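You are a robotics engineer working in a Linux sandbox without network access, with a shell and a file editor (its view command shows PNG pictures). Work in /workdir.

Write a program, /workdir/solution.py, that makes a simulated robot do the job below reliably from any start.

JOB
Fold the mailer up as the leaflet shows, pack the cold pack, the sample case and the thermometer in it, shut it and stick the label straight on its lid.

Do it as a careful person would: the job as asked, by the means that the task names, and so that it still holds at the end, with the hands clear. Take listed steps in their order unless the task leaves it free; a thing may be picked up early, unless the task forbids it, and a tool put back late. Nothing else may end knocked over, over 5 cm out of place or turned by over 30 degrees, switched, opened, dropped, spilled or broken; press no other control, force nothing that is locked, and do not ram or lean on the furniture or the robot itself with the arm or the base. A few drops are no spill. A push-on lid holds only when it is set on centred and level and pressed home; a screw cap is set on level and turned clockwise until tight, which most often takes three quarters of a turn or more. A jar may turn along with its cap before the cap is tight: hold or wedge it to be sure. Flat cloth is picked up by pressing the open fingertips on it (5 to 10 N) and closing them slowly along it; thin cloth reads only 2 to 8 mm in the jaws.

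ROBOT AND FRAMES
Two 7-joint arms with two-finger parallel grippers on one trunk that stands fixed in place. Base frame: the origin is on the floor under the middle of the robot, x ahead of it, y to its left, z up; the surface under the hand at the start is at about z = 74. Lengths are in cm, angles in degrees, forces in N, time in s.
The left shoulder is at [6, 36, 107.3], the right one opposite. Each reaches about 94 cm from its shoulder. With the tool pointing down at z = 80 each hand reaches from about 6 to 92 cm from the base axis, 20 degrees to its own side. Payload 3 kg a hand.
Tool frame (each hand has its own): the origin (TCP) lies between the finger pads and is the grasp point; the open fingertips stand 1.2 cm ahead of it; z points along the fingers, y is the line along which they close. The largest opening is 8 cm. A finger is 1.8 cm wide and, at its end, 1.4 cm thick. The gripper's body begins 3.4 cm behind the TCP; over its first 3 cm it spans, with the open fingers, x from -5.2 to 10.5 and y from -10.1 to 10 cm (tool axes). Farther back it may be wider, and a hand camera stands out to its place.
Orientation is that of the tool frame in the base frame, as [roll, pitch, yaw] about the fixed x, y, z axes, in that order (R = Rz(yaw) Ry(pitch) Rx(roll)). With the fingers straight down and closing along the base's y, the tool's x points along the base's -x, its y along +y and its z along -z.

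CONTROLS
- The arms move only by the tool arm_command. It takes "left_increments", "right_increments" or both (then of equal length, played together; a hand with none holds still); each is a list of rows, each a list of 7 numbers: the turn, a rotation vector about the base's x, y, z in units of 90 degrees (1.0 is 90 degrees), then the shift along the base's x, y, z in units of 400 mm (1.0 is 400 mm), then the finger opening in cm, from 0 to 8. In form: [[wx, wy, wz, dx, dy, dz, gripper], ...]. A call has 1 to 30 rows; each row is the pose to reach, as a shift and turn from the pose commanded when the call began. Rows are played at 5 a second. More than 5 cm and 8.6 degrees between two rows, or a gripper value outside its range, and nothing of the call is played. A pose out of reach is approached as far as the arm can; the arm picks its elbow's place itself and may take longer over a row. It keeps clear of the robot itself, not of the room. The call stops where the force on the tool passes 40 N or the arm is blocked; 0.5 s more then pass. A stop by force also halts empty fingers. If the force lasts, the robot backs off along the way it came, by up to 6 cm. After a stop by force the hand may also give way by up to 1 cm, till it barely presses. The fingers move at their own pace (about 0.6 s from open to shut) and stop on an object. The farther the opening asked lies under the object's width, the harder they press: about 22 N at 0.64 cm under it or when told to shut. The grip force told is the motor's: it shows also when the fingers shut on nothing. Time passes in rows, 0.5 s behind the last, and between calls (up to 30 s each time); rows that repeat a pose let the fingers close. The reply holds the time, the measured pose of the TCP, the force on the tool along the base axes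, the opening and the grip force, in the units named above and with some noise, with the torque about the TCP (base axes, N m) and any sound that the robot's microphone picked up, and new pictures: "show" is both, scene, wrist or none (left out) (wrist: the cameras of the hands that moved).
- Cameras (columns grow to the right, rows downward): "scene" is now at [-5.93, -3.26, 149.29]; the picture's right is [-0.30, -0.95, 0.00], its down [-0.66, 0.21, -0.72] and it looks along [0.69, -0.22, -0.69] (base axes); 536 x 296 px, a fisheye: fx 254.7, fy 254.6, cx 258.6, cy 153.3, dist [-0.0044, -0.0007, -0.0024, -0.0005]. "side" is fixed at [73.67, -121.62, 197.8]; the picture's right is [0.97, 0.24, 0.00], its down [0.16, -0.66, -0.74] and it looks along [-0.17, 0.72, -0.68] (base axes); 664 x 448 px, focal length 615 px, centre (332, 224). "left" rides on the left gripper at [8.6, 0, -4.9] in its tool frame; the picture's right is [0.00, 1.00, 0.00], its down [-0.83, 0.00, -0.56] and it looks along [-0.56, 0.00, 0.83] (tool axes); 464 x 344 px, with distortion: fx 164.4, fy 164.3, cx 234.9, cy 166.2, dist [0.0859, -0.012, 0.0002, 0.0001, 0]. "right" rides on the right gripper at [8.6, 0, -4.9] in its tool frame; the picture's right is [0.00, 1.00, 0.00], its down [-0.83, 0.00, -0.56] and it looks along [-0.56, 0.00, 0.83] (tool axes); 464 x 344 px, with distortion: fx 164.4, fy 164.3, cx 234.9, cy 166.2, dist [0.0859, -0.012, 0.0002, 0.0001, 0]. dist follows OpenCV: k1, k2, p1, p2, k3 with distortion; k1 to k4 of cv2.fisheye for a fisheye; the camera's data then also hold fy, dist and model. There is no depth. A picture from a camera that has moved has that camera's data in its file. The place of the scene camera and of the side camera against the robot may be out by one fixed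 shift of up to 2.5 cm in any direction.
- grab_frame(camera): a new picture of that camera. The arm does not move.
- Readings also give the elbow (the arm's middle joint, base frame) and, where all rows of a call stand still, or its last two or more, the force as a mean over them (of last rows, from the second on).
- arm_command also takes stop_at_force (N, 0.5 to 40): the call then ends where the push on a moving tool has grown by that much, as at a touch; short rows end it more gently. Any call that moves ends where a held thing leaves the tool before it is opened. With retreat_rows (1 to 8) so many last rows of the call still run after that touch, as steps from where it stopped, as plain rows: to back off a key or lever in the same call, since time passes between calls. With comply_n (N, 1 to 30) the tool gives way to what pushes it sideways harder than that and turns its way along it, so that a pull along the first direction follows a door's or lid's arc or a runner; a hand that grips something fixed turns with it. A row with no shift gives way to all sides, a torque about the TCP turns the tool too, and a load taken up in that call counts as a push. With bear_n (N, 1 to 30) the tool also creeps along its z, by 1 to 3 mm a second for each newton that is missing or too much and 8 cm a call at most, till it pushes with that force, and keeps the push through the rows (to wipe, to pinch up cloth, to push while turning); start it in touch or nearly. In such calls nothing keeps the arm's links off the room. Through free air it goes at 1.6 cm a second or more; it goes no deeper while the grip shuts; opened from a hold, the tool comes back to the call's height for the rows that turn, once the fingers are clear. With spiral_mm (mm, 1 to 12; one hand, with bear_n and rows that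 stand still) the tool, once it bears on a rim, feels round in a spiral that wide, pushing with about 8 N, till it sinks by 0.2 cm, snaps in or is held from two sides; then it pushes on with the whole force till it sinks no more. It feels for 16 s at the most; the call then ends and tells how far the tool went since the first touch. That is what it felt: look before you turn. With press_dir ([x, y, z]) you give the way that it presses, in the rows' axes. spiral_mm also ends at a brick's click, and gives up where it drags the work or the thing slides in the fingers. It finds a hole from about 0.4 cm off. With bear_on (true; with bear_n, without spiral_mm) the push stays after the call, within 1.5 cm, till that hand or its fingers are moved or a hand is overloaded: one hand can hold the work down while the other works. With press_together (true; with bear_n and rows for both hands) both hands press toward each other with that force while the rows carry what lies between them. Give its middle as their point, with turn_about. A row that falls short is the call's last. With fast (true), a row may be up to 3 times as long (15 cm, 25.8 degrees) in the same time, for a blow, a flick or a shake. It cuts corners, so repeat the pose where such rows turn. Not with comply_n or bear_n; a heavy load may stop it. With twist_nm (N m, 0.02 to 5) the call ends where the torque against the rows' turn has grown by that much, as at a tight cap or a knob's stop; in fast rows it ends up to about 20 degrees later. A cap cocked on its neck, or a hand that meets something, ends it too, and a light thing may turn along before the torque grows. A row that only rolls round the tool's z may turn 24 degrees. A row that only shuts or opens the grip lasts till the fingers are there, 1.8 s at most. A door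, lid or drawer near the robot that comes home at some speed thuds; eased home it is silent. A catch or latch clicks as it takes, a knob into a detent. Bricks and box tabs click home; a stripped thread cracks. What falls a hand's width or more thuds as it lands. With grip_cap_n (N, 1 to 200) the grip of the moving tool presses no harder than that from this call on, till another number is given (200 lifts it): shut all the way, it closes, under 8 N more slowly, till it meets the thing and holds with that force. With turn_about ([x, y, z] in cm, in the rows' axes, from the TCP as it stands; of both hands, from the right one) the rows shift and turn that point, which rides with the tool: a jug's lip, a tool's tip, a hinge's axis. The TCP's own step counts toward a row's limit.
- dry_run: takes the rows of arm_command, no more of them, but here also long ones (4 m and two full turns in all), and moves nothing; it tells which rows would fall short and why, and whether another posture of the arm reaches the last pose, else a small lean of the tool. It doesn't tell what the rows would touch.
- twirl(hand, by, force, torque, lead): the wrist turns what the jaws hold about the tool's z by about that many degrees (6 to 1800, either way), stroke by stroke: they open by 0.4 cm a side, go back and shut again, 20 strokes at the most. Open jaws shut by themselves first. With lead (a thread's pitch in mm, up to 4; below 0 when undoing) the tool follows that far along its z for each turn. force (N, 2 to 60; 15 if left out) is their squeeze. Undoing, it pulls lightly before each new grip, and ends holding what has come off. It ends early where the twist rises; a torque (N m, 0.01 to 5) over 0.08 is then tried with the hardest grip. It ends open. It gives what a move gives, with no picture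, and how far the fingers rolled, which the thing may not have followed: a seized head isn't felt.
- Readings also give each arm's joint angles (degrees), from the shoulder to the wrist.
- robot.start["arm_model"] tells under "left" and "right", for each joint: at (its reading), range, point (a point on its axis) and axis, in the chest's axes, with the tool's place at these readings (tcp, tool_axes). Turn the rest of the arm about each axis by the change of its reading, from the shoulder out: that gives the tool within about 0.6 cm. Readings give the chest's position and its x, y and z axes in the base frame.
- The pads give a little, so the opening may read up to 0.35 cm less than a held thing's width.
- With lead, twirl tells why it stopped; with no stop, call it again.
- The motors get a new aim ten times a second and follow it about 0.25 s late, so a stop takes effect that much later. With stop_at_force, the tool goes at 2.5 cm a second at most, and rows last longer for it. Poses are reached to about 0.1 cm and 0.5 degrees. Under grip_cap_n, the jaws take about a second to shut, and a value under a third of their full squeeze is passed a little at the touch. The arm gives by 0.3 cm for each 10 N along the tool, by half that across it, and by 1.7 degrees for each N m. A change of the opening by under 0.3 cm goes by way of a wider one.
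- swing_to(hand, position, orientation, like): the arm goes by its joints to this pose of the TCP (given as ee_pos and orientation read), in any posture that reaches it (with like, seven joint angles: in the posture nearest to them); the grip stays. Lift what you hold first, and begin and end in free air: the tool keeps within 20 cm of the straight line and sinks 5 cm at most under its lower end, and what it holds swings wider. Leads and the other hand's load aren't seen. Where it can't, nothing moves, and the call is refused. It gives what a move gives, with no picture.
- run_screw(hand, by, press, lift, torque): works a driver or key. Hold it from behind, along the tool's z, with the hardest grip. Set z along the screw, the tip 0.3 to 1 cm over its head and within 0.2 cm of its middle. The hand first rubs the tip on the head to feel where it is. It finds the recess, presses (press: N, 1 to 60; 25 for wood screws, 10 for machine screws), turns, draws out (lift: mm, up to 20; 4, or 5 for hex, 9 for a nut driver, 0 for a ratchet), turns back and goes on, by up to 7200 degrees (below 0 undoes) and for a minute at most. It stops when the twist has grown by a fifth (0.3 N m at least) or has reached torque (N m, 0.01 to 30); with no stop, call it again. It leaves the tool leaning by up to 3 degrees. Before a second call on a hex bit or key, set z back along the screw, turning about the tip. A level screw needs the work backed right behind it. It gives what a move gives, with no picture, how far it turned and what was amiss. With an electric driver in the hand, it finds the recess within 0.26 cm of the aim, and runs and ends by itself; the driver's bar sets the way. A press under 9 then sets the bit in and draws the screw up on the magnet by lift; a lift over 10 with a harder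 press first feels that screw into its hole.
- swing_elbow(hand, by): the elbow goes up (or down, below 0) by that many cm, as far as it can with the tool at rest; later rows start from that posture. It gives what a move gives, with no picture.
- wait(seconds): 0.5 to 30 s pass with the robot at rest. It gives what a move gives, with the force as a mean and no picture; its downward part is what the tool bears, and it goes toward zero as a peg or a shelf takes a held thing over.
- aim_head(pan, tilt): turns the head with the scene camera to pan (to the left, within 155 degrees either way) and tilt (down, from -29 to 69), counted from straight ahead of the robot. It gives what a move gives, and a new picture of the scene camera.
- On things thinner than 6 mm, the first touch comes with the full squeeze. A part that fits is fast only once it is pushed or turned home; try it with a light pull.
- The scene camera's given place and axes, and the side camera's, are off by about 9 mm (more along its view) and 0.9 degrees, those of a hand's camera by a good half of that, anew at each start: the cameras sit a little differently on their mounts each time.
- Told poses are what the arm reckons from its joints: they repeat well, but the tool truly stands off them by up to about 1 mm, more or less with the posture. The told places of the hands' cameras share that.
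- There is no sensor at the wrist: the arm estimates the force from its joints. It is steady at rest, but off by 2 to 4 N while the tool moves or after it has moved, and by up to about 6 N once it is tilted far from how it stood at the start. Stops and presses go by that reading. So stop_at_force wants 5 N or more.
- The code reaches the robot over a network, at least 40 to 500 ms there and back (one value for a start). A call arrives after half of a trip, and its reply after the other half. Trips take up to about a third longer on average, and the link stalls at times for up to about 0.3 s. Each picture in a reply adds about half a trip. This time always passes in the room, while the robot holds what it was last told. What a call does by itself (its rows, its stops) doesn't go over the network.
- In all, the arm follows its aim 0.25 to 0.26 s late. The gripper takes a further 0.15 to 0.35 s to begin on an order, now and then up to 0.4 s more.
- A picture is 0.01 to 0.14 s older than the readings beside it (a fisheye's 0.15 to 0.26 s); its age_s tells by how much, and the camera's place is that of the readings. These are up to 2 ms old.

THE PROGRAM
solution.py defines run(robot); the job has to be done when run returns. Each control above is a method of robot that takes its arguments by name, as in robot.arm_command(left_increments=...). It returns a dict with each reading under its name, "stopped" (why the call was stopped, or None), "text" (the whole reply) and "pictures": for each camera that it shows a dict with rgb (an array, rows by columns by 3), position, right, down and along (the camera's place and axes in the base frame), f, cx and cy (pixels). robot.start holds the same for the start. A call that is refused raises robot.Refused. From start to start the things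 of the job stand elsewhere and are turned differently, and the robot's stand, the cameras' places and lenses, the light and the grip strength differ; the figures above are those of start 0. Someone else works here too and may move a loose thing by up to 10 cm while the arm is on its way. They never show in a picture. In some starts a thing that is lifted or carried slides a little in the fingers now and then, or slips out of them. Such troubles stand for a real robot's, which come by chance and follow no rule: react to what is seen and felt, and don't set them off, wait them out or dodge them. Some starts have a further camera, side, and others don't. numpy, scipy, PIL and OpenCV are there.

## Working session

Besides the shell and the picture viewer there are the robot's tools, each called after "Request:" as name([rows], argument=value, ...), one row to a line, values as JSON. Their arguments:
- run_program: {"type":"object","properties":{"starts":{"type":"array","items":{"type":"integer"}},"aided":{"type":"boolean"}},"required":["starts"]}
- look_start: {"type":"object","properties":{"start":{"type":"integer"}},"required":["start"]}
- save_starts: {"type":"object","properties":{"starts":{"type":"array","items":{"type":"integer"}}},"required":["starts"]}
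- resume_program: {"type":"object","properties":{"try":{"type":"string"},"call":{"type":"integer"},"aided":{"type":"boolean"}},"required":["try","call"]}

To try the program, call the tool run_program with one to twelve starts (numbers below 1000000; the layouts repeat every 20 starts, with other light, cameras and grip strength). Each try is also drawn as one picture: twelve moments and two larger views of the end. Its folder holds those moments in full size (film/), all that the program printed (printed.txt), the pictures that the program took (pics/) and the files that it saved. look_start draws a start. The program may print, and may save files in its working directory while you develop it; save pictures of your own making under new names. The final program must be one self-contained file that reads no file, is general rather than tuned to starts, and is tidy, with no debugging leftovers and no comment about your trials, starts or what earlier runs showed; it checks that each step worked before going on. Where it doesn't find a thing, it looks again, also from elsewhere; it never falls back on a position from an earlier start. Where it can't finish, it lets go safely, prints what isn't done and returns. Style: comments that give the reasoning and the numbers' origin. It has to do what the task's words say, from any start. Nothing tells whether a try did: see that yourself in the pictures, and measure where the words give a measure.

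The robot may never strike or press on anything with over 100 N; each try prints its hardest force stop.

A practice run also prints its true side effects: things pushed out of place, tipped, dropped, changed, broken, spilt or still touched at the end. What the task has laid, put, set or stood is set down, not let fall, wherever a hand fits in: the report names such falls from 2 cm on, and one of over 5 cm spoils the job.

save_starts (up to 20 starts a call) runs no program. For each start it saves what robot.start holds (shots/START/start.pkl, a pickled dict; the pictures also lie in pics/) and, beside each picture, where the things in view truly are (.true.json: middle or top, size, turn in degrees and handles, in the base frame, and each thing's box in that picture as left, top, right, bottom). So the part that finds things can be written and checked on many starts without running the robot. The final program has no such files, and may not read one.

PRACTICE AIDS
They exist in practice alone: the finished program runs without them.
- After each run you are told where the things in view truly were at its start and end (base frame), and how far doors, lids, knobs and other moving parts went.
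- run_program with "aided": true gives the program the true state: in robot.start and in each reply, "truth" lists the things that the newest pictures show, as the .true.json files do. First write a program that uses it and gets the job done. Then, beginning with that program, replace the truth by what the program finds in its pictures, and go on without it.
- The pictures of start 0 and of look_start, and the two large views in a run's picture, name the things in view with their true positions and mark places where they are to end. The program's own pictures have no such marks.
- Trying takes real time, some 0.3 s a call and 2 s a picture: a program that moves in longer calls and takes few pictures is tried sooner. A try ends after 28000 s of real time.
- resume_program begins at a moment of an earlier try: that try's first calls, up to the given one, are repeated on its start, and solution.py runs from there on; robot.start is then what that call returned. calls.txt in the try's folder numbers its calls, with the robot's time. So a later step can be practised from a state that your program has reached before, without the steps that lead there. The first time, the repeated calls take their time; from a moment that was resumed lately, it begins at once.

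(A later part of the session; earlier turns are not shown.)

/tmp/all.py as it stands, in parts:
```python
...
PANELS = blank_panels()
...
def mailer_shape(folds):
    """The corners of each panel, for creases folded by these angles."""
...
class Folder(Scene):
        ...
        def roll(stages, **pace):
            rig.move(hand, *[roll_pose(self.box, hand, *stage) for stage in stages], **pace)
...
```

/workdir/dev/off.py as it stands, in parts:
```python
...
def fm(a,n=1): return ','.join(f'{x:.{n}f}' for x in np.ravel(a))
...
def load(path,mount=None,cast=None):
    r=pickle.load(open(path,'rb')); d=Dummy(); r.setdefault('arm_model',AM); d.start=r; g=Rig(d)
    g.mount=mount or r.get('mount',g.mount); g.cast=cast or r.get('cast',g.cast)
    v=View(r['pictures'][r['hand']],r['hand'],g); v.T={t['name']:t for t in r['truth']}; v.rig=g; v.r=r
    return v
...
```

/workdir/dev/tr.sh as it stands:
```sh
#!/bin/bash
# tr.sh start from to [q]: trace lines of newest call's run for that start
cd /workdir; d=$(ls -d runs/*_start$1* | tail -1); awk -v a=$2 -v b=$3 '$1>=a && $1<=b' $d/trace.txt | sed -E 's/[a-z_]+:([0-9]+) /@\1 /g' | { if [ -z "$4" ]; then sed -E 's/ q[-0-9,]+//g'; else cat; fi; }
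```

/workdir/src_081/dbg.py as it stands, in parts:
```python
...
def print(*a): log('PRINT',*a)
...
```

View /workdir/pics/m.png

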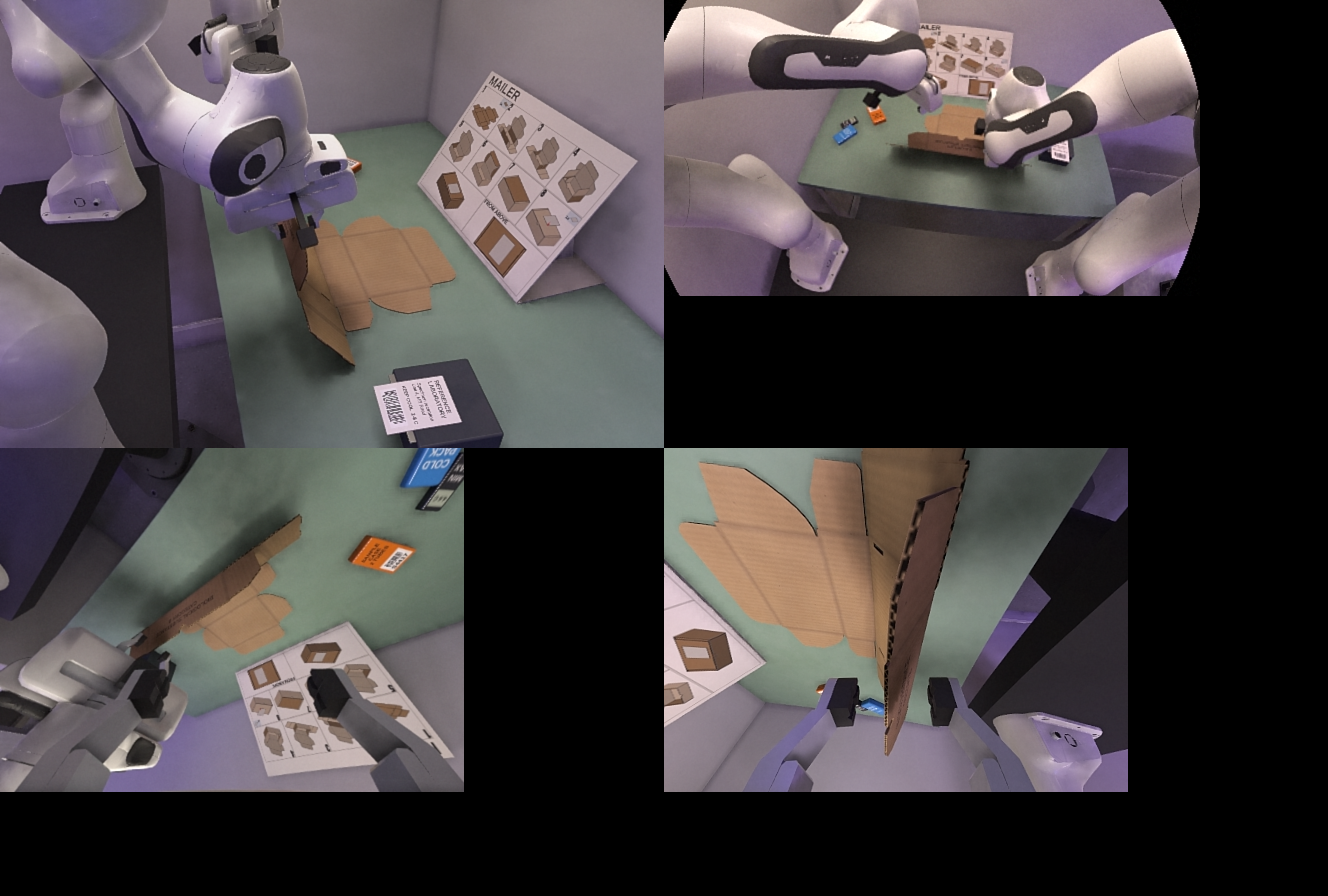

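```bash
cd /workdir && for d in runs/08[016]_*; do echo -n "${d##*start}:"; sed -n '/^== 3/,/^== 5/p' $d/log.txt | grep -oE " [BF]=[0-9]+/[0-9]+" | sed -E 's/=[0-9]+\//=/' | tr -d '\n'; echo -n " | "; done; echo; cat > dev/v.py <<'E'
from off import *
def area(o): return abs(np.cross(np.c_[o,0*o[:,0]],np.roll(np.c_[o,0*o[:,0]],1,0))[:,2].sum())/2
A=np.array([area(p[3]) for p in PANELS.values()])
for b in (40,45,50,54,58):
    S=mailer_shape({'back':b,'front':55}); c=A@np.array([s.mean(0) for s in S])/A.sum(); print(b,fm(c),np.degrees(np.arctan2(6.4-c[1],c[2])))
E
cd dev; python3 v.py; cd ..; sed -n '/^== 1 /,/^== 2/p' runs/086_start73/log.txt | cut -c1-100|head -8; dev/tr.sh 73 33 64 | cut -c1-70; python3 - <<'E'
import pickle
for k in (11,12,13,14):
    d=pickle.load(open(f'/workdir/runs/086_start73/k{k:03d}.pkl','rb')); print(k,[(t['name'],t['centre'][:2],t['yaw']) for t in d['truth'] if t['name'] in('mailer','cold pack','sample case','thermometer')])
E
```

```text
40: F=58 F=82 B=56 F=61 F=68 F=75 B=51 | 41: F=82 B=55 F=61 F=67 F=74 B=46 | 42: F=81 B=56 F=62 F=68 F=74 B=50 | 43: F=58 F=82 B=56 F=62 F=68 F=75 B=50 | 45: F=82 B=55 F=59 F=68 F=75 B=50 | 47: F=82 B=55 F=61 F=68 F=74 | 48: F=81 B=55 F=61 F=68 F=75 B=49 | 51: F=81 B=56 F=62 F=68 F=75 | 14: F=81 B=55 F=62 F=68 F=74 | 44: F=82 B=55 F=61 F=68 F=74 B=48 | 46: F=58 F=68 F=81 B=55 F=61 F=68 F=74 B=49 | 47: F=81 B=55 F=61 F=68 F=75 B=48 | 49: F=82 B=55 F=61 F=68 F=74 | 50: F=81 B=55 F=61 F=68 F=75 B=49 | 52: F=81 B=55 F=61 F=67 F=74 B=49 | 53: | 56: F=81 B=56 F=62 F=68 F=75 B=52 | 57: F=82 B=56 F=62 F=68 F=75 B=49 | 58: F=82 B=56 F=61 F=68 F=75 B=52 | 59: F=81 B=54 F=61 F=68 F=75 | 60: F=56 F=82 B=55 F=61 F=68 F=74 B=49 | 61: F=82 B=56 F=62 F=68 F=74 B=50 | 62: F=81 B=56 F=62 F=68 F=75 B=50 | 63: F=67 F=82 B=56 F=62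 F=68 F=74 B=50 | 65: F=81 B=55 F=61 F=68 F=74 B=50 | 67: F=82 B=56 F=61 F=68 F=75 B=50 | 68: F=82 B=55 F=61 F=68 F=75 B=50 | 71: F=81 B=56 F=61 F=68 F=74 B=49 | 72: F=82 B=55 F=61 F=68 F=75 B=51 | 73: F=81 B=54 F=55 | 74: F=81 B=55 F=61 F=68 F=75 | 75: F=81 B=56 F=62 F=68 F=75 B=50 | 
40 -0.0,5.4,3.6 15.449830956835019
45 -0.0,5.1,3.9 18.110955841411446
50 -0.0,4.8,4.2 20.74516377187803
54 -0.0,4.5,4.4 22.837674994196043
58 -0.0,4.3,4.6 24.919671143345788
== 1 make room for the blank call 32 t=47
  k11 item 0.52 34,27,-106 err 3.2,2.0,-86.6
  k11 item 0.74 30,25,-21 err 0.1,-0.0,-1.8
  k11 item 0.58 29,28,71 err -1.2,3.0,-89.6
  k11 item 0.73 30,25,-19 err -0.2,0.1,0.2
  k12 item 0.93 57,33,-56 err -0.2,-0.1,-0.1
  k12 item 0.45 57,33,-22 err 0.1,0.5,34.5
  k12 item 0.37 57,32,83 err 0.0,-1.0,-41.5
33 @1604 @1581 l:43.57,27.76,91.03 f0,-2,1 o8.0 r:46.99,-30.97,103.20 
34 @1604 @1581 l:31.08,27.75,83.88 f0,-2,2 o8.0 r:46.99,-30.97,103.20 
36 @1614 @1605 l:31.33,27.99,77.88 f0,-2,0 o0.0 r:47.00,-30.99,103.20 
37 @1614 @1605 l:31.36,27.97,77.49 f-1,-1,0 o0.0 r:46.99,-30.97,103.20
38 @1614 @1605 l:31.36,27.97,77.49 f-2,-1,3 o0.0 r:46.99,-30.98,103.20
39 @1614 @1605 l:31.30,28.00,77.47 f-1,-1,4 o0.0 r:46.99,-30.97,103.20
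40 @1614 @1605 l:31.26,28.05,77.47 f-1,-1,3 o0.0 r:46.99,-30.98,103.20
41 @1614 @1606 l:39.88,29.78,77.45 f-5,-2,5 o0.0 r:46.99,-30.98,103.20
42 @1614 @1606 l:48.64,31.49,77.45 f-3,-4,3 o0.0 r:46.98,-30.98,103.20
43 @1614 @1606 l:57.42,33.28,77.44 f-2,-1,6 o0.0 r:46.98,-30.98,103.20
44 @1614 @1606 l:60.65,33.88,77.43 f-3,-2,5 o0.0 r:46.99,-30.98,103.20
45 @1614 @1607 l:60.67,33.88,81.95 f0,-2,0 o0.0 r:47.01,-30.96,103.20 
46 @1581 @1592 l:60.68,33.94,91.00 f-0,-2,-0 o0.0 r:47.00,-30.97,103.1
47 @1615 @1581 l:60.04,31.06,91.22 f0,-2,0 o0.0 r:46.99,-30.97,103.20 
48 @1615 @1581 l:60.00,31.03,81.61 f1,-1,1 o8.0 r:47.00,-30.99,103.20 
50 @1581 @1592 l:59.96,31.03,91.19 f2,-1,-2 o8.0 r:47.00,-30.97,103.19
51 @1615 @1581 l:56.67,32.76,91.19 f1,-1,-0 o8.0 r:47.00,-30.98,103.20
52 @1615 @1581 l:56.63,32.75,81.66 f1,-1,0 o8.0 r:47.00,-30.97,103.20 
54 @1658 @1618 l:56.82,32.78,75.70 f0,-2,-0 o7.39 r:46.98,-30.98,103.2
55 @1658 @1619 l:56.80,32.79,75.66 f-0,-2,-0 o5.12 r:46.99,-30.97,103.
56 @1661 l:56.71,32.77,78.62 f0,-1,-1 o5.12 r:47.00,-30.97,103.20 f3,1
57 @1661 l:59.95,31.04,78.58 f1,-2,-1 o5.12 r:46.99,-30.97,103.20 f1,0
58 @1661 l:59.99,31.03,76.69 f1,-1,1 o5.12 r:46.99,-30.98,103.20 f4,-1
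59 @1663 l:59.98,31.00,75.69 f1,-1,1 o5.12 r:47.00,-30.98,103.20 f2,0,
60 @1664 @1630 l:59.99,31.00,75.69 f1,-0,1 o6.72 r:46.99,-30.97,103.20
61 @1666 @1591 l:59.99,31.03,79.22 f2,-1,1 o6.72 r:47.01,-30.97,103.19
62 @1666 @1592 l:59.96,31.03,87.17 f0,-0,-1 o6.72 r:47.01,-30.97,103.1
63 @1667 l:50.02,31.00,103.09 f1,-1,0 o6.72 r:47.03,-30.97,103.17 f4,-
64 @1667 l:46.96,30.95,103.22 f1,0,-0 o6.72 r:46.99,-30.97,103.20 f2,-
11 [('mailer', [43.9, 5.8], -85.0), ('cold pack', [42.1, 35.6], 172.0), ('sample case', [30.3, 25.2], 161.0), ('thermometer', [52.5, 39.3], -133.0)]
12 [('mailer', [46.1, 5.0], -122.0), ('cold pack', [48.1, 40.6], -129.0), ('sample case', [56.8, 32.9], 124.0), ('thermometer', [54.2, 41.0], -136.0)]
13 [('mailer', [46.1, 5.0], -122.0), ('cold pack', [48.1, 40.6], -129.0), ('sample case', [56.8, 32.9], 124.0), ('thermometer', [54.2, 41.0], -136.0)]
14 [('mailer', [46.1, 5.0], -122.0), ('cold pack', [48.1, 40.6], -129.0), ('sample case', [60.1, 31.1], 124.0), ('thermometer', [54.2, 41.0], -136.0)]
```

```bash
cd /workdir && sed -n '/^== 13/,/^== 14/p' runs/086_start71/log.txt | cut -c1-140 | awk '!/ item /||$3>.6'| head -30; n=$(grep -m1 "== 13" runs/086_start71/log.txt | awk '{print $(NF-1)}'); dev/tr.sh 71 $n $((n+32)) q | sed -E 's/ r:.*//'; grep -h -A0 "lift_front_wall.*passed" runs/08[016]*/log.txt | wc -l; dev/tr.sh 71 64 72 | cut -c1-120
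```

```text
== 13 pack the thermometer call 441 t=791
  k63r 0.97 48,-3,-90 err -0.1,-0.1,-0.2
  k64 item 0.97 26,40,-45 err 0.1,-0.1,-1.4
  k64 item 0.97 26,40,-44 err 0.1,-0.1,0.1
  k64 item 1.00 26,40,-46 err 0.1,-0.1,-1.9
  k65 item 0.95 26,41,-47 err 0.2,0.1,-3.0
  k65 item 0.99 26,41,-47 err 0.2,0.1,-2.7
  k65 item 0.95 26,41,-47 err 0.2,0.1,-2.9
  k66 item 0.85 40,40,-42 err -0.0,0.2,2.8
  k66 item 0.87 40,40,-41 err -0.1,0.2,3.7
  k66 item 0.91 40,40,-41 err -0.0,0.2,3.7
  k67r 0.98 48,-3,-90 err -0.1,-0.1,-0.2
  k68r 0.96 48,-3,-90 err -0.1,-0.1,-0.2
  k69r 0.96 48,-3,-90 err -0.1,-0.1,-0.1
  k70r 0.95 48,-3,-90 err -0.0,-0.1,-0.2
== 14 fold the right wing call 477 t=861
443 @1690 @935 l:48.35,30.03,103.45 f-1,0,1 o8.0 q-8,122,3,88,5
445 @1604 @1581 l:43.62,36.47,91.03 f-1,0,0 o8.0 q-8,138,0,68,-181
446 @1604 @1581 l:26.71,41.38,83.54 f-0,1,-0 o8.0 q-13,169,-10,48,-183
448 @1614 @1605 l:26.65,41.58,77.48 f1,1,0 o0.0 q-12,167,-7,34,-184
449 @1614 @1605 l:26.73,41.62,77.13 f-1,1,0 o0.0 q-12,167,-7,33,-185
450 @1614 @1605 l:26.69,41.61,77.11 f-0,0,2 o0.0 q-12,167,-7,33,-185
451 @1614 @1605 l:26.67,41.50,77.09 f0,-0,7 o0.0 q-12,167,-7,33,-184
452 @1614 @1605 l:26.56,41.51,77.11 f-1,1,-0 o0.0 q-12,167,-7,33,-184
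453 @1614 @1606 l:35.45,41.12,77.08 f-2,1,5 o0.0 q-8,152,-3,41,-185
454 @1614 @1606 l:41.76,40.90,77.10 f-1,1,5 o0.0 q-6,141,-1,47,-185
455 @1614 @1607 l:41.77,40.90,81.99 f-1,3,0 o0.0 q-6,142,-2,54,-185
456 @1581 @1592 l:43.56,36.44,91.03 f1,-0,-0 o0.0 q-3,139,-0,68,-180
457 @1615 @1581 l:42.97,36.48,91.17 f0,0,1 o0.0 q-0,161,0,32,44
458 @1615 @1581 l:40.99,40.04,81.73 f0,0,-1 o8.0 q-3,164,1,12,36
460 @1691 @1618 l:40.14,39.90,75.79 f-1,2,1 o5.41 q0,162,6,0,38
461 @1691 @1619 l:40.16,39.92,75.77 f0,1,0 o3.14 q0,162,6,0,38
462 @1694 @1591 l:40.09,39.96,79.17 f0,2,-0 o3.14 q-3,164,5,7,39
463 @1694 @1592 l:42.92,36.47,87.17 f-0,0,-1 o3.14 q-3,162,-0,24,48
465 @1697 @1180 l:43.67,24.70,87.18 f-1,2,-0 o3.14 q4,158,0,25,17
468 @1697 @1180 l:46.53,-3.34,85.23 f-0,2,0 o3.14 q12,124,-9,34,50
470 @1699 l:48.10,-3.28,80.16 f-1,-0,1 o3.14 q10,121,-11,30,50
471 @1700 l:48.08,-3.30,77.84 f-0,2,-0 o3.14 q9,120,-12,27,51
472 @1700 l:48.07,-3.31,77.73 f0,1,1 o3.14 q9,120,-12,27,51
473 @1701 @1630 l:48.07,-3.31,77.73 f-1,1,1 o3.71 q9,120,-12,27,51
10
64 @1320 l:38.49,9.30,75.77 f-0,2,21 o0.0 r:27.17,-3.69,75.60 f1,2,0 o0.0
65 @1324 l:38.49,9.30,75.77 f-1,2,22 o0.0 r:27.14,-3.68,75.37 f1,2,1 o0.0
66 @1324 l:38.49,9.30,75.77 f-1,1,22 o0.0 r:27.23,-3.67,75.32 f1,1,2 o0.0
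67 @1324 l:38.49,9.30,75.77 f-0,2,22 o0.0 r:27.69,-3.39,75.34 f0,-2,1 o0.0
68 @1324 l:38.49,9.30,75.77 f-0,2,22 o0.0 r:27.71,-3.37,75.34 f-2,-3,2 o0.0
69 @1324 l:38.49,9.30,75.77 f-0,2,22 o0.0 r:27.73,-3.36,75.34 f-5,-4,3 o0.0
70 @1324 l:38.51,9.39,75.94 f-3,2,8 o0.0 r:27.76,-3.33,75.35 f2,0,0 o0.0
71 @1324 l:38.50,9.37,75.77 f-1,4,26 o0.0 r:27.87,-3.26,75.32 f-6,-6,5 o0.0
72 @1324 l:38.56,9.40,75.78 f3,5,26 o0.0 r:29.24,-2.68,79.18 f-9,-7,4 o0.0
```

```bash
cd /workdir; wc -l src/*.py; cat src/p0_geo.py src/p1_model.py src/p2_vision.py
```

```text
     1 src/am.py
   103 src/dbg.py
   116 src/p0_geo.py
    81 src/p1_model.py
   197 src/p2_vision.py
   369 src/p3_rig.py
   247 src/p4_scene.py
   124 src/p5_poses.py
   392 src/p6_fold.py
   372 src/p7_pack.py
    61 src/p8_run.py
    12 src/x.py
    35 src/x1.py
  2110 total
"""Fold a roll-end mailer, pack it, shut it and label it, with two arms and their hand cameras.

Lengths are in cm, angles in degrees, forces in N. Most poses are written in the mailer's own
frame: u to its right, v to its back (the lid's side), z up from the table, with the origin under
the middle of its floor. Azimuths in that frame: 0 right, 90 back, 180 left, -90 front.
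"""
import itertools
from collections import namedtuple
from contextlib import suppress

import cv2
import numpy as np
from scipy.optimize import least_squares
from scipy.spatial.distance import cdist
from scipy.spatial.transform import Rotation

# ------------------------------------------------------------------------------------ geometry

HANDS = ('left', 'right')
OTHER = {'left': 'right', 'right': 'left'}
SIGN = {'left': -1, 'right': 1}   # the sign of u on that hand's side
TABLE_Z = 74.0                    # from the task's text
TIP = 1.2                         # the fingertips stand this far ahead of the TCP
FINGER = 1.4                      # a fingertip's thickness
HALF_WIDTH = 0.875                # half of its width
X, Y, Z = np.eye(3)

Pose = namedtuple('Pose', 'tip R grip')   # the point between the fingertips, tool axes, opening


class Failed(Exception):
    """A step did not work. It may be tried again after a fresh look."""


class OutOfReach(Failed):
    """The arm did not get to a pose from the posture that it was in."""


def sind(a):
    return np.sin(np.radians(a))


def cosd(a):
    return np.cos(np.radians(a))


def unit(a):
    return np.array([cosd(a), sind(a)])


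def wrap(a, period=360):
    return (a + period / 2) % period - period / 2


def rot(axis, angle):
    x, y, z = axis
    k = np.array([[0, -z, y], [z, 0, -x], [-y, x, 0]])
    return np.eye(3) + sind(angle) * k + (1 - cosd(angle)) * k @ k


def turn_between(a, b):
    """The rotation vector (degrees) that takes axes a to axes b."""
    return Rotation.from_matrix(b @ a.T).as_rotvec(degrees=True)


def axes(camera, toward=0.0, lean=0.0):
    """Tool axes: fingers down, camera at one azimuth, the hand leaning toward another."""
    return rot([-sind(toward), cosd(toward), 0], lean) @ rot(Z, camera) @ np.diag([1., -1, -1])


def mirrored(hand, camera, toward=0.0, lean=0.0):
    """axes() as written for the right hand, mirrored for the left one."""
    if hand == 'left':
        camera, toward = 180 - camera, 180 - toward
    return axes(camera, toward, lean)


def raised(pose, by):
    return pose._replace(tip=pose.tip + by * Z)


def low_corner(R):
    """How far the lowest corner of the shut fingertips lies under their middle."""
    return HALF_WIDTH * abs(R[2, 0]) + FINGER * abs(R[2, 1])


class Frame:
    """A thing's own frame, given in the robot's base frame."""

    def __init__(self, x, y, yaw, z=TABLE_Z):
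        self.origin = np.array([x, y, z], float)
        self.yaw = float(yaw)
        self.R = rot(Z, yaw)

    def place(self):
        return np.array([*self.origin[:2], self.yaw])

    def point(self, p):
        return self.origin + np.asarray(p, float) @ self.R.T

    def local(self, p):
        return (np.asarray(p, float) - self.origin) @ self.R

    def pose(self, tip, R, grip=0.0):
        return Pose(self.point(tip), self.R @ R, grip)

    def hinged(self, v, angle, z=0.0):
        """This frame turned about the line along u through (v, z); above 0 its back goes up."""
        frame = Frame(0, 0, self.yaw)
        frame.R = self.R @ rot(X, angle)
        frame.origin = self.point([0, v, z]) - frame.R @ [0, v, z]
        return frame


BASE = Frame(0, 0, 0)


# ---------------------------------------------------------------------- the things and their sizes
# All sizes were measured in hand-camera pictures of the things.

CARD = 0.3          # the card's thickness; creases turn about its middle
HALF_DEPTH = 6.4    # from the middle of the floor to the front and back creases
LID = 12.45         # from the lid's hinge to the tuck's crease
TUCK = 5.85
LID_TOP = 6.5       # the shut lid's height
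ITEMS = {'cold pack': (5.0, 9.0, 1.8), 'sample case': (5.2, 10.0, 2.0), 'thermometer': (3.2, 7.0, 1.6)}
LABEL = (7.0, 9.5, 0.02)
LABEL_Z = TABLE_Z + 7.5   # the top of the feeder


def rect(u0, u1, v0, v1):
    return np.array([(u0, v0), (u1, v0), (u1, v1), (u0, v1)], float)


FLOOR = rect(-10.3, 10.3, -HALF_DEPTH, HALF_DEPTH)
FEEDER = rect(-6, 6, -2.3, 9.5)   # in the label's frame; the label's front end hangs over it


def blank_panels():
    """name: (parent, a point of the crease, its axis, outline in the flat blank)."""
    ear = np.array([(10, 6.65), (16, 6.65), (16, 10.9), (13.6, 12.2), (10, 12.5)])
    wing = np.array([(9.17, 13), (10.6, 13.4), (12.4, 14.9), (13.9, 17), (14.65, 19.1), (14.55, 22.65),
                     (9.17, 24.6)])
    inner = np.array([(17.3, -6.1), (23.5, -5.8), (23.5, 5.8), (17.3, 6.1)])
    tuck = np.array([(-8.8, 25.15), (8.8, 25.15), (8.6, 29.7), (7.2, 30.9), (-7.2, 30.9), (-8.6, 29.7)])
    panels = {'floor': (None, 0 * X, X, FLOOR),
              'front': ('floor', -6.4 * Y, -X, rect(-10, 10, -12.65, -6.4)),
              'back': ('floor', 6.4 * Y, X, rect(-10, 10, 6.4, 12.7)),
              'lid': ('back', 12.7 * Y, X, rect(-9.17, 9.17, 12.7, 25.15)),
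              'tuck': ('lid', 25.15 * Y, X, tuck)}
    for side, s in SIGN.items():
        for name, parent, u, outline in (
                ('front ear', 'front', 10, ear * [1, -1]), ('back ear', 'back', 10, ear),
                ('outer', 'floor', 10.3, rect(10.3, 16.63, -6.4, 6.4)),
                ('top', side + ' outer', 16.63, rect(16.63, 17.3, -6.1, 6.1)),
                ('inner', side + ' top', 17.3, inner), ('wing', 'lid', 9.17, wing)):
            panels[f'{side} {name}'] = (parent, s * u * X, -s * Y, outline * [s, 1])
    return panels


PANELS = blank_panels()


def slab(outline, height):
    return np.array([(u, v, z) for z in (0, height) for u, v in outline])


SLABS = {name: slab(panel[3], CARD) for name, panel in PANELS.items()}


def mailer_shape(folds):
    """The corners of each panel, for creases folded by these angles."""
    placed = {None: (np.eye(3), np.zeros(3))}
    for name, (parent, point, axis, _) in PANELS.items():
        R, shift = placed[parent]
        turned = R @ rot(axis, folds[name]) if folds.get(name) else R
        placed[name] = turned, shift + (R - turned) @ (point + Z * CARD / 2)
    return [SLABS[name] @ placed[name][0].T + placed[name][1] for name in PANELS]


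def block_shape(size):
    return [slab(rect(-size[0] / 2, size[0] / 2, -size[1] / 2, size[1] / 2), size[2])]


def hand_shape(opening):
    """Fingers, body and camera as blocks in tool axes, from the fingertips (task text)."""
    def block(x0, x1, y0, y1, near, far):
        return slab(rect(x0, x1, y0, y1), near - far) - near * Z
    half = opening / 2
    blocks = [block(-2, 2, -10.1, 10.1, 4.6, 7), block(-5.2, 3.2, -10.3, 10.3, 7, 14),
              block(3, 11.3, -2.1, 2.1, 6.9, 11.6)]
    for s in (-1, 1):
        blocks += [block(-0.9, 0.9, s * half, s * (half + 1.5), 0, 2),
                   np.r_[block(-0.9, 0.9, s * half, s * (half + 1.5), 1, 2),
                         block(-1.1, 1.1, s * half, s * (half + 2.7), 3.6, 4.8)]]
    return blocks


# -------------------------------------------------------------------------------------- seeing

CAMERA_AT = np.array([8.6, 0, -4.9])        # a hand camera in tool axes, from the task's text
CAMERA_ALONG = np.array([-0.56, 0, 0.83])


def ramp(x, zero, one):
    return np.clip((x - zero) / (one - zero), 0, 1)


def sample(image, pixels):
    pixels = pixels.astype(np.float32)
    return cv2.remap(image, pixels[..., 0], pixels[..., 1], cv2.INTER_LINEAR)


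def fill(size, parts):
    """The mask that convex parts cover, each given by the pixels of its corners."""
    mask = np.zeros(size, np.uint8)
    for corners in parts:
        cv2.fillConvexPoly(mask, cv2.convexHull((corners * 8).astype(np.int32)), 1, shift=3)
    return mask


class View:
    """One hand-camera picture, undistorted, with the robot's own parts masked."""

    def __init__(self, picture, hand, rig):
        self.hand = hand
        self.focal = np.array([picture['f'], picture.get('fy', picture['f'])])
        self.centre = np.array([picture['cx'], picture['cy']])
        self.told = (np.array([picture[k] for k in ('right', 'down', 'along')]),
                     np.array(picture['position'], float))
        self.set_mount(rig.mount[hand])
        matrix = np.vstack([np.c_[np.diag(self.focal), self.centre], Z])
        rgb = cv2.undistort(np.asarray(picture['rgb'], np.float32), matrix,
                            np.array(picture.get('dist', [0] * 5), float))
        self.rgb = cv2.GaussianBlur(rgb, (0, 0), 0.9)
        self.size = rgb.shape[:2]
        hidden = fill(self.size, self.pixels([p for p in rig.shape() if self.depth(p).min() > 1]))
        hidden |= rgb.max(2) == 0
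        hidden[[0, -1]] = hidden[:, [0, -1]] = 1
        self.clear = 1 - cv2.dilate(hidden, np.ones((11, 11))).astype(np.float32)
        self.set_cast(rig.cast[hand])

    def set_mount(self, mount):
        """Corrects the told camera by a shift and a turn in its own axes."""
        R, position = self.told
        self.R = Rotation.from_rotvec(mount[3:], degrees=True).as_matrix() @ R
        self.position = position + mount[:3] @ R

    def tints(self):
        """log(red / green), log(green / blue) and log(green); the 6 calms the noise of the dark."""
        r, g, b = np.log(self.rgb + 6).transpose(2, 0, 1)
        return np.dstack([r - g, g - b, g])

    def set_cast(self, cast):
        """Rates each pixel (0 to 1) for each material, by its tints against the table top's.

        Measured that way, whatever the light and camera: card (0.33, 0.15), white paper
        (0.17, -0.15 to 0), the cold pack (-0.33, -0.47) and the sample case (0.72, 0.7).
        """
        red, warm, light = (self.tints() - cast).astype(np.float32).transpose(2, 0, 1)
        orange = ramp(red, 0.48, 0.58) * ramp(warm, 0.2, 0.35)
        card = ramp(red, 0.1, 0.24) * ramp(red + 0.5 * warm, 0.14, 0.27) * (1 - orange)
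        blue = ramp(red, -0.08, -0.2) * ramp(warm, -0.15, -0.3)
        grey = ramp(red, 0.05, 0.12) * ramp(warm, 0.12, 0.05) * (1 - card)
        dark = ramp(light, -0.7, -1.0) * (1 - card) * (1 - orange) * (1 - blue)
        burnt = ramp(self.rgb.min(2), 232, 244) * ramp(light, 0.1, 0.2)   # overexposed white has no tint
        table = ramp(red, 0.12, 0.05) * (1 - blue) * (1 - dark) * (1 - burnt)
        # The items are printed on and shiny, so their outlines are told by what they are not.
        item = cv2.morphologyEx(1 - table, cv2.MORPH_CLOSE, np.ones((3, 3)))
        item *= 1 - cv2.dilate(cv2.erode(card, np.ones((7, 7))), np.ones((11, 11)))
        plain = item * (1 - blue) * (1 - orange)
        self.rating = {'card': card, 'table': table, 'item': item, 'cold pack': blue + 0.4 * plain - orange,
                       'sample case': orange + 0.4 * plain - blue, 'feeder': ramp(light, -0.3, -0.6),
                       'thermometer': plain * ramp(light, 0.4, -0.3) - blue - orange,
                       'paper': np.maximum(grey * ramp(light, -0.35, -0.05), burnt)}
        self.votes = {name: ((2 * rating - 1) * self.clear)[::2, ::2] for name, rating in self.rating.items()}

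    def depth(self, points):
        return (points - self.position) @ self.R[2]

    def project(self, points):
        seen = (points - self.position) @ self.R.T
        return seen[..., :2] / np.maximum(seen[..., 2:], 1) * self.focal + self.centre

    def pixels(self, shape, frame=None):
        points = np.concatenate(shape)
        pixels = self.project(points if frame is None else frame.point(points))
        ends = list(itertools.accumulate(map(len, shape)))
        return [pixels[a:b] for a, b in zip([0] + ends, ends)]

    def cover(self, material, shape, frame):
        """How many more of the pixels that a shape would cover show the material than do not."""
        votes = self.votes[material]
        return votes[fill(votes.shape, [p / 2 for p in self.pixels(shape, frame)]) > 0].sum()

    def outline(self, parts):
        """Points along the parts' joint outline: (corner, next corner, share of the way), normals."""
        corners = np.concatenate(parts)
        spots, first = [], 0
        for part in parts:
            hull = first + cv2.convexHull(part.astype(np.float32), returnPoints=False).ravel()
            first += len(part)
            for a, b in zip(hull, np.roll(hull, -1)):
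                count = min(int(np.linalg.norm(corners[b] - corners[a]) / 3), 300)
                spots += [(a, b, (k + 0.5) / count) for k in range(count)]
        spots = np.reshape(spots, (-1, 3))
        along = corners[spots[:, 1].astype(int)] - corners[spots[:, 0].astype(int)]
        normals = along[:, ::-1] * [1, -1] / np.linalg.norm(along, axis=1, keepdims=True)
        if len(spots):
            across = on_outline(corners, spots)[:, None] + normals[:, None] * np.c_[[-3, 2, 4]]
            keep = ((sample(fill(self.size, parts), across[:, 1:]).max(1) == 0)
                    & (sample(self.clear, across).min(1) > 0.9))
            spots, normals = spots[keep], normals[keep]
        return spots, normals

    def edges(self, points, normals, material, reach):
        """How far along each normal the material really ends (pixels), and where it does so."""
        steps = np.arange(-reach - 3, reach + 3.1, 0.5)
        across = points[:, None] + normals[:, None] * steps[:, None]
        rating, rgb = sample(self.rating[material], across), sample(self.rgb, across)
        drop = rating[:, :-12] - rating[:, 12:]
        if material == 'item':   # a shadow or the wall beside it rates the same, but has another colour
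            contrast = np.linalg.norm(np.log((rgb[:, :-12] + 6) / (rgb[:, 12:] + 6)), axis=2)
            drop = np.maximum(drop, 0.6 * rating[:, :-12] * ramp(contrast, 0.1, 0.4))
        drop = drop * sample(self.clear, across)[:, 6:-6]
        slope = np.linalg.norm(rgb[:, 7:-5] - rgb[:, 5:-7], axis=2)
        steps = steps[6:-6]
        score = np.maximum(drop, 0) ** 2 * slope
        best = np.argmax(np.sqrt(score) * (1 - 0.5 * (steps / reach) ** 2), 1)
        weight = score ** 2 * (np.abs(steps - steps[best, None]) <= 1.5) + 1e-9
        return weight @ steps / weight.sum(1), drop[np.arange(len(best)), best] > 0.4


def on_outline(corners, spots):
    a, b = corners[spots[:, 0].astype(int)], corners[spots[:, 1].astype(int)]
    return a + spots[:, 2:] * (b - a)


def fit_outline(views, material, draw, guess, spread, reaches=(9, 6, 4, 3)):
    """Adjusts numbers till the outlines that draw() makes of them lie on the pictures' edges.

    spread tells how far each number may be off its guess. Returns the numbers, and the share of
    the outline that lies on an edge, to two thirds of the last reach (pixels).
    """
    values = guess = np.array(guess, float)
    share = 0
    for reach in reaches:
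        matches, total = [], 0
        for k, (view, parts) in enumerate(zip(views, draw(values))):
            spots, normals = view.outline(parts)
            total += len(spots)
            if len(spots):
                points = on_outline(np.concatenate(parts), spots)
                offset, found = view.edges(points, normals, material, reach)
                matches.append((k, spots[found], normals[found],
                                ((points * normals).sum(1) + offset)[found]))
        if sum(len(match[1]) for match in matches) < 8:
            return guess, 0

        def misses(values):
            corners = [np.concatenate(parts) for parts in draw(values)]
            return np.concatenate([(on_outline(corners[k], spots) * normals).sum(1) - edge
                                   for k, spots, normals, edge in matches])

        def cost(values):   # Cauchy's loss on the edges, since some of them are false ones
            miss, scale = misses(values), reach / 3
            return np.r_[np.sign(miss) * scale * np.sqrt(np.log1p((miss / scale) ** 2)),
                         2 * (values - guess) / spread]
        values = least_squares(cost, values, x_scale=spread, max_nfev=12).x
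        share = np.sum(np.abs(misses(values)) < reach * 2 / 3) / total
    return values, share


def search(view, material, shape, places, z=TABLE_Z, step=2.0):
    """The (x, y, yaw) at which a shape covers most of its material, starting from some places."""
    def score(place):
        return view.cover(material, shape, Frame(*place, z))

    def climb(place):
        for size in (step, step / 2, step / 4):
            for _ in range(10):
                best = max((place + np.multiply(move, size) for move in
                            itertools.product((0, -1, 1), (0, -1, 1), (0, -4, 4))), key=score)
                if np.array_equal(best, place):
                    break
                place = best
        return place
    return max(map(climb, sorted(map(np.array, places), key=score)[-3:]), key=score)


def around(place, reach, step, turns):
    shifts = np.arange(-reach, reach + 0.01, step)
    return [place + np.array(move) for move in itertools.product(shifts, shifts, turns)]
```

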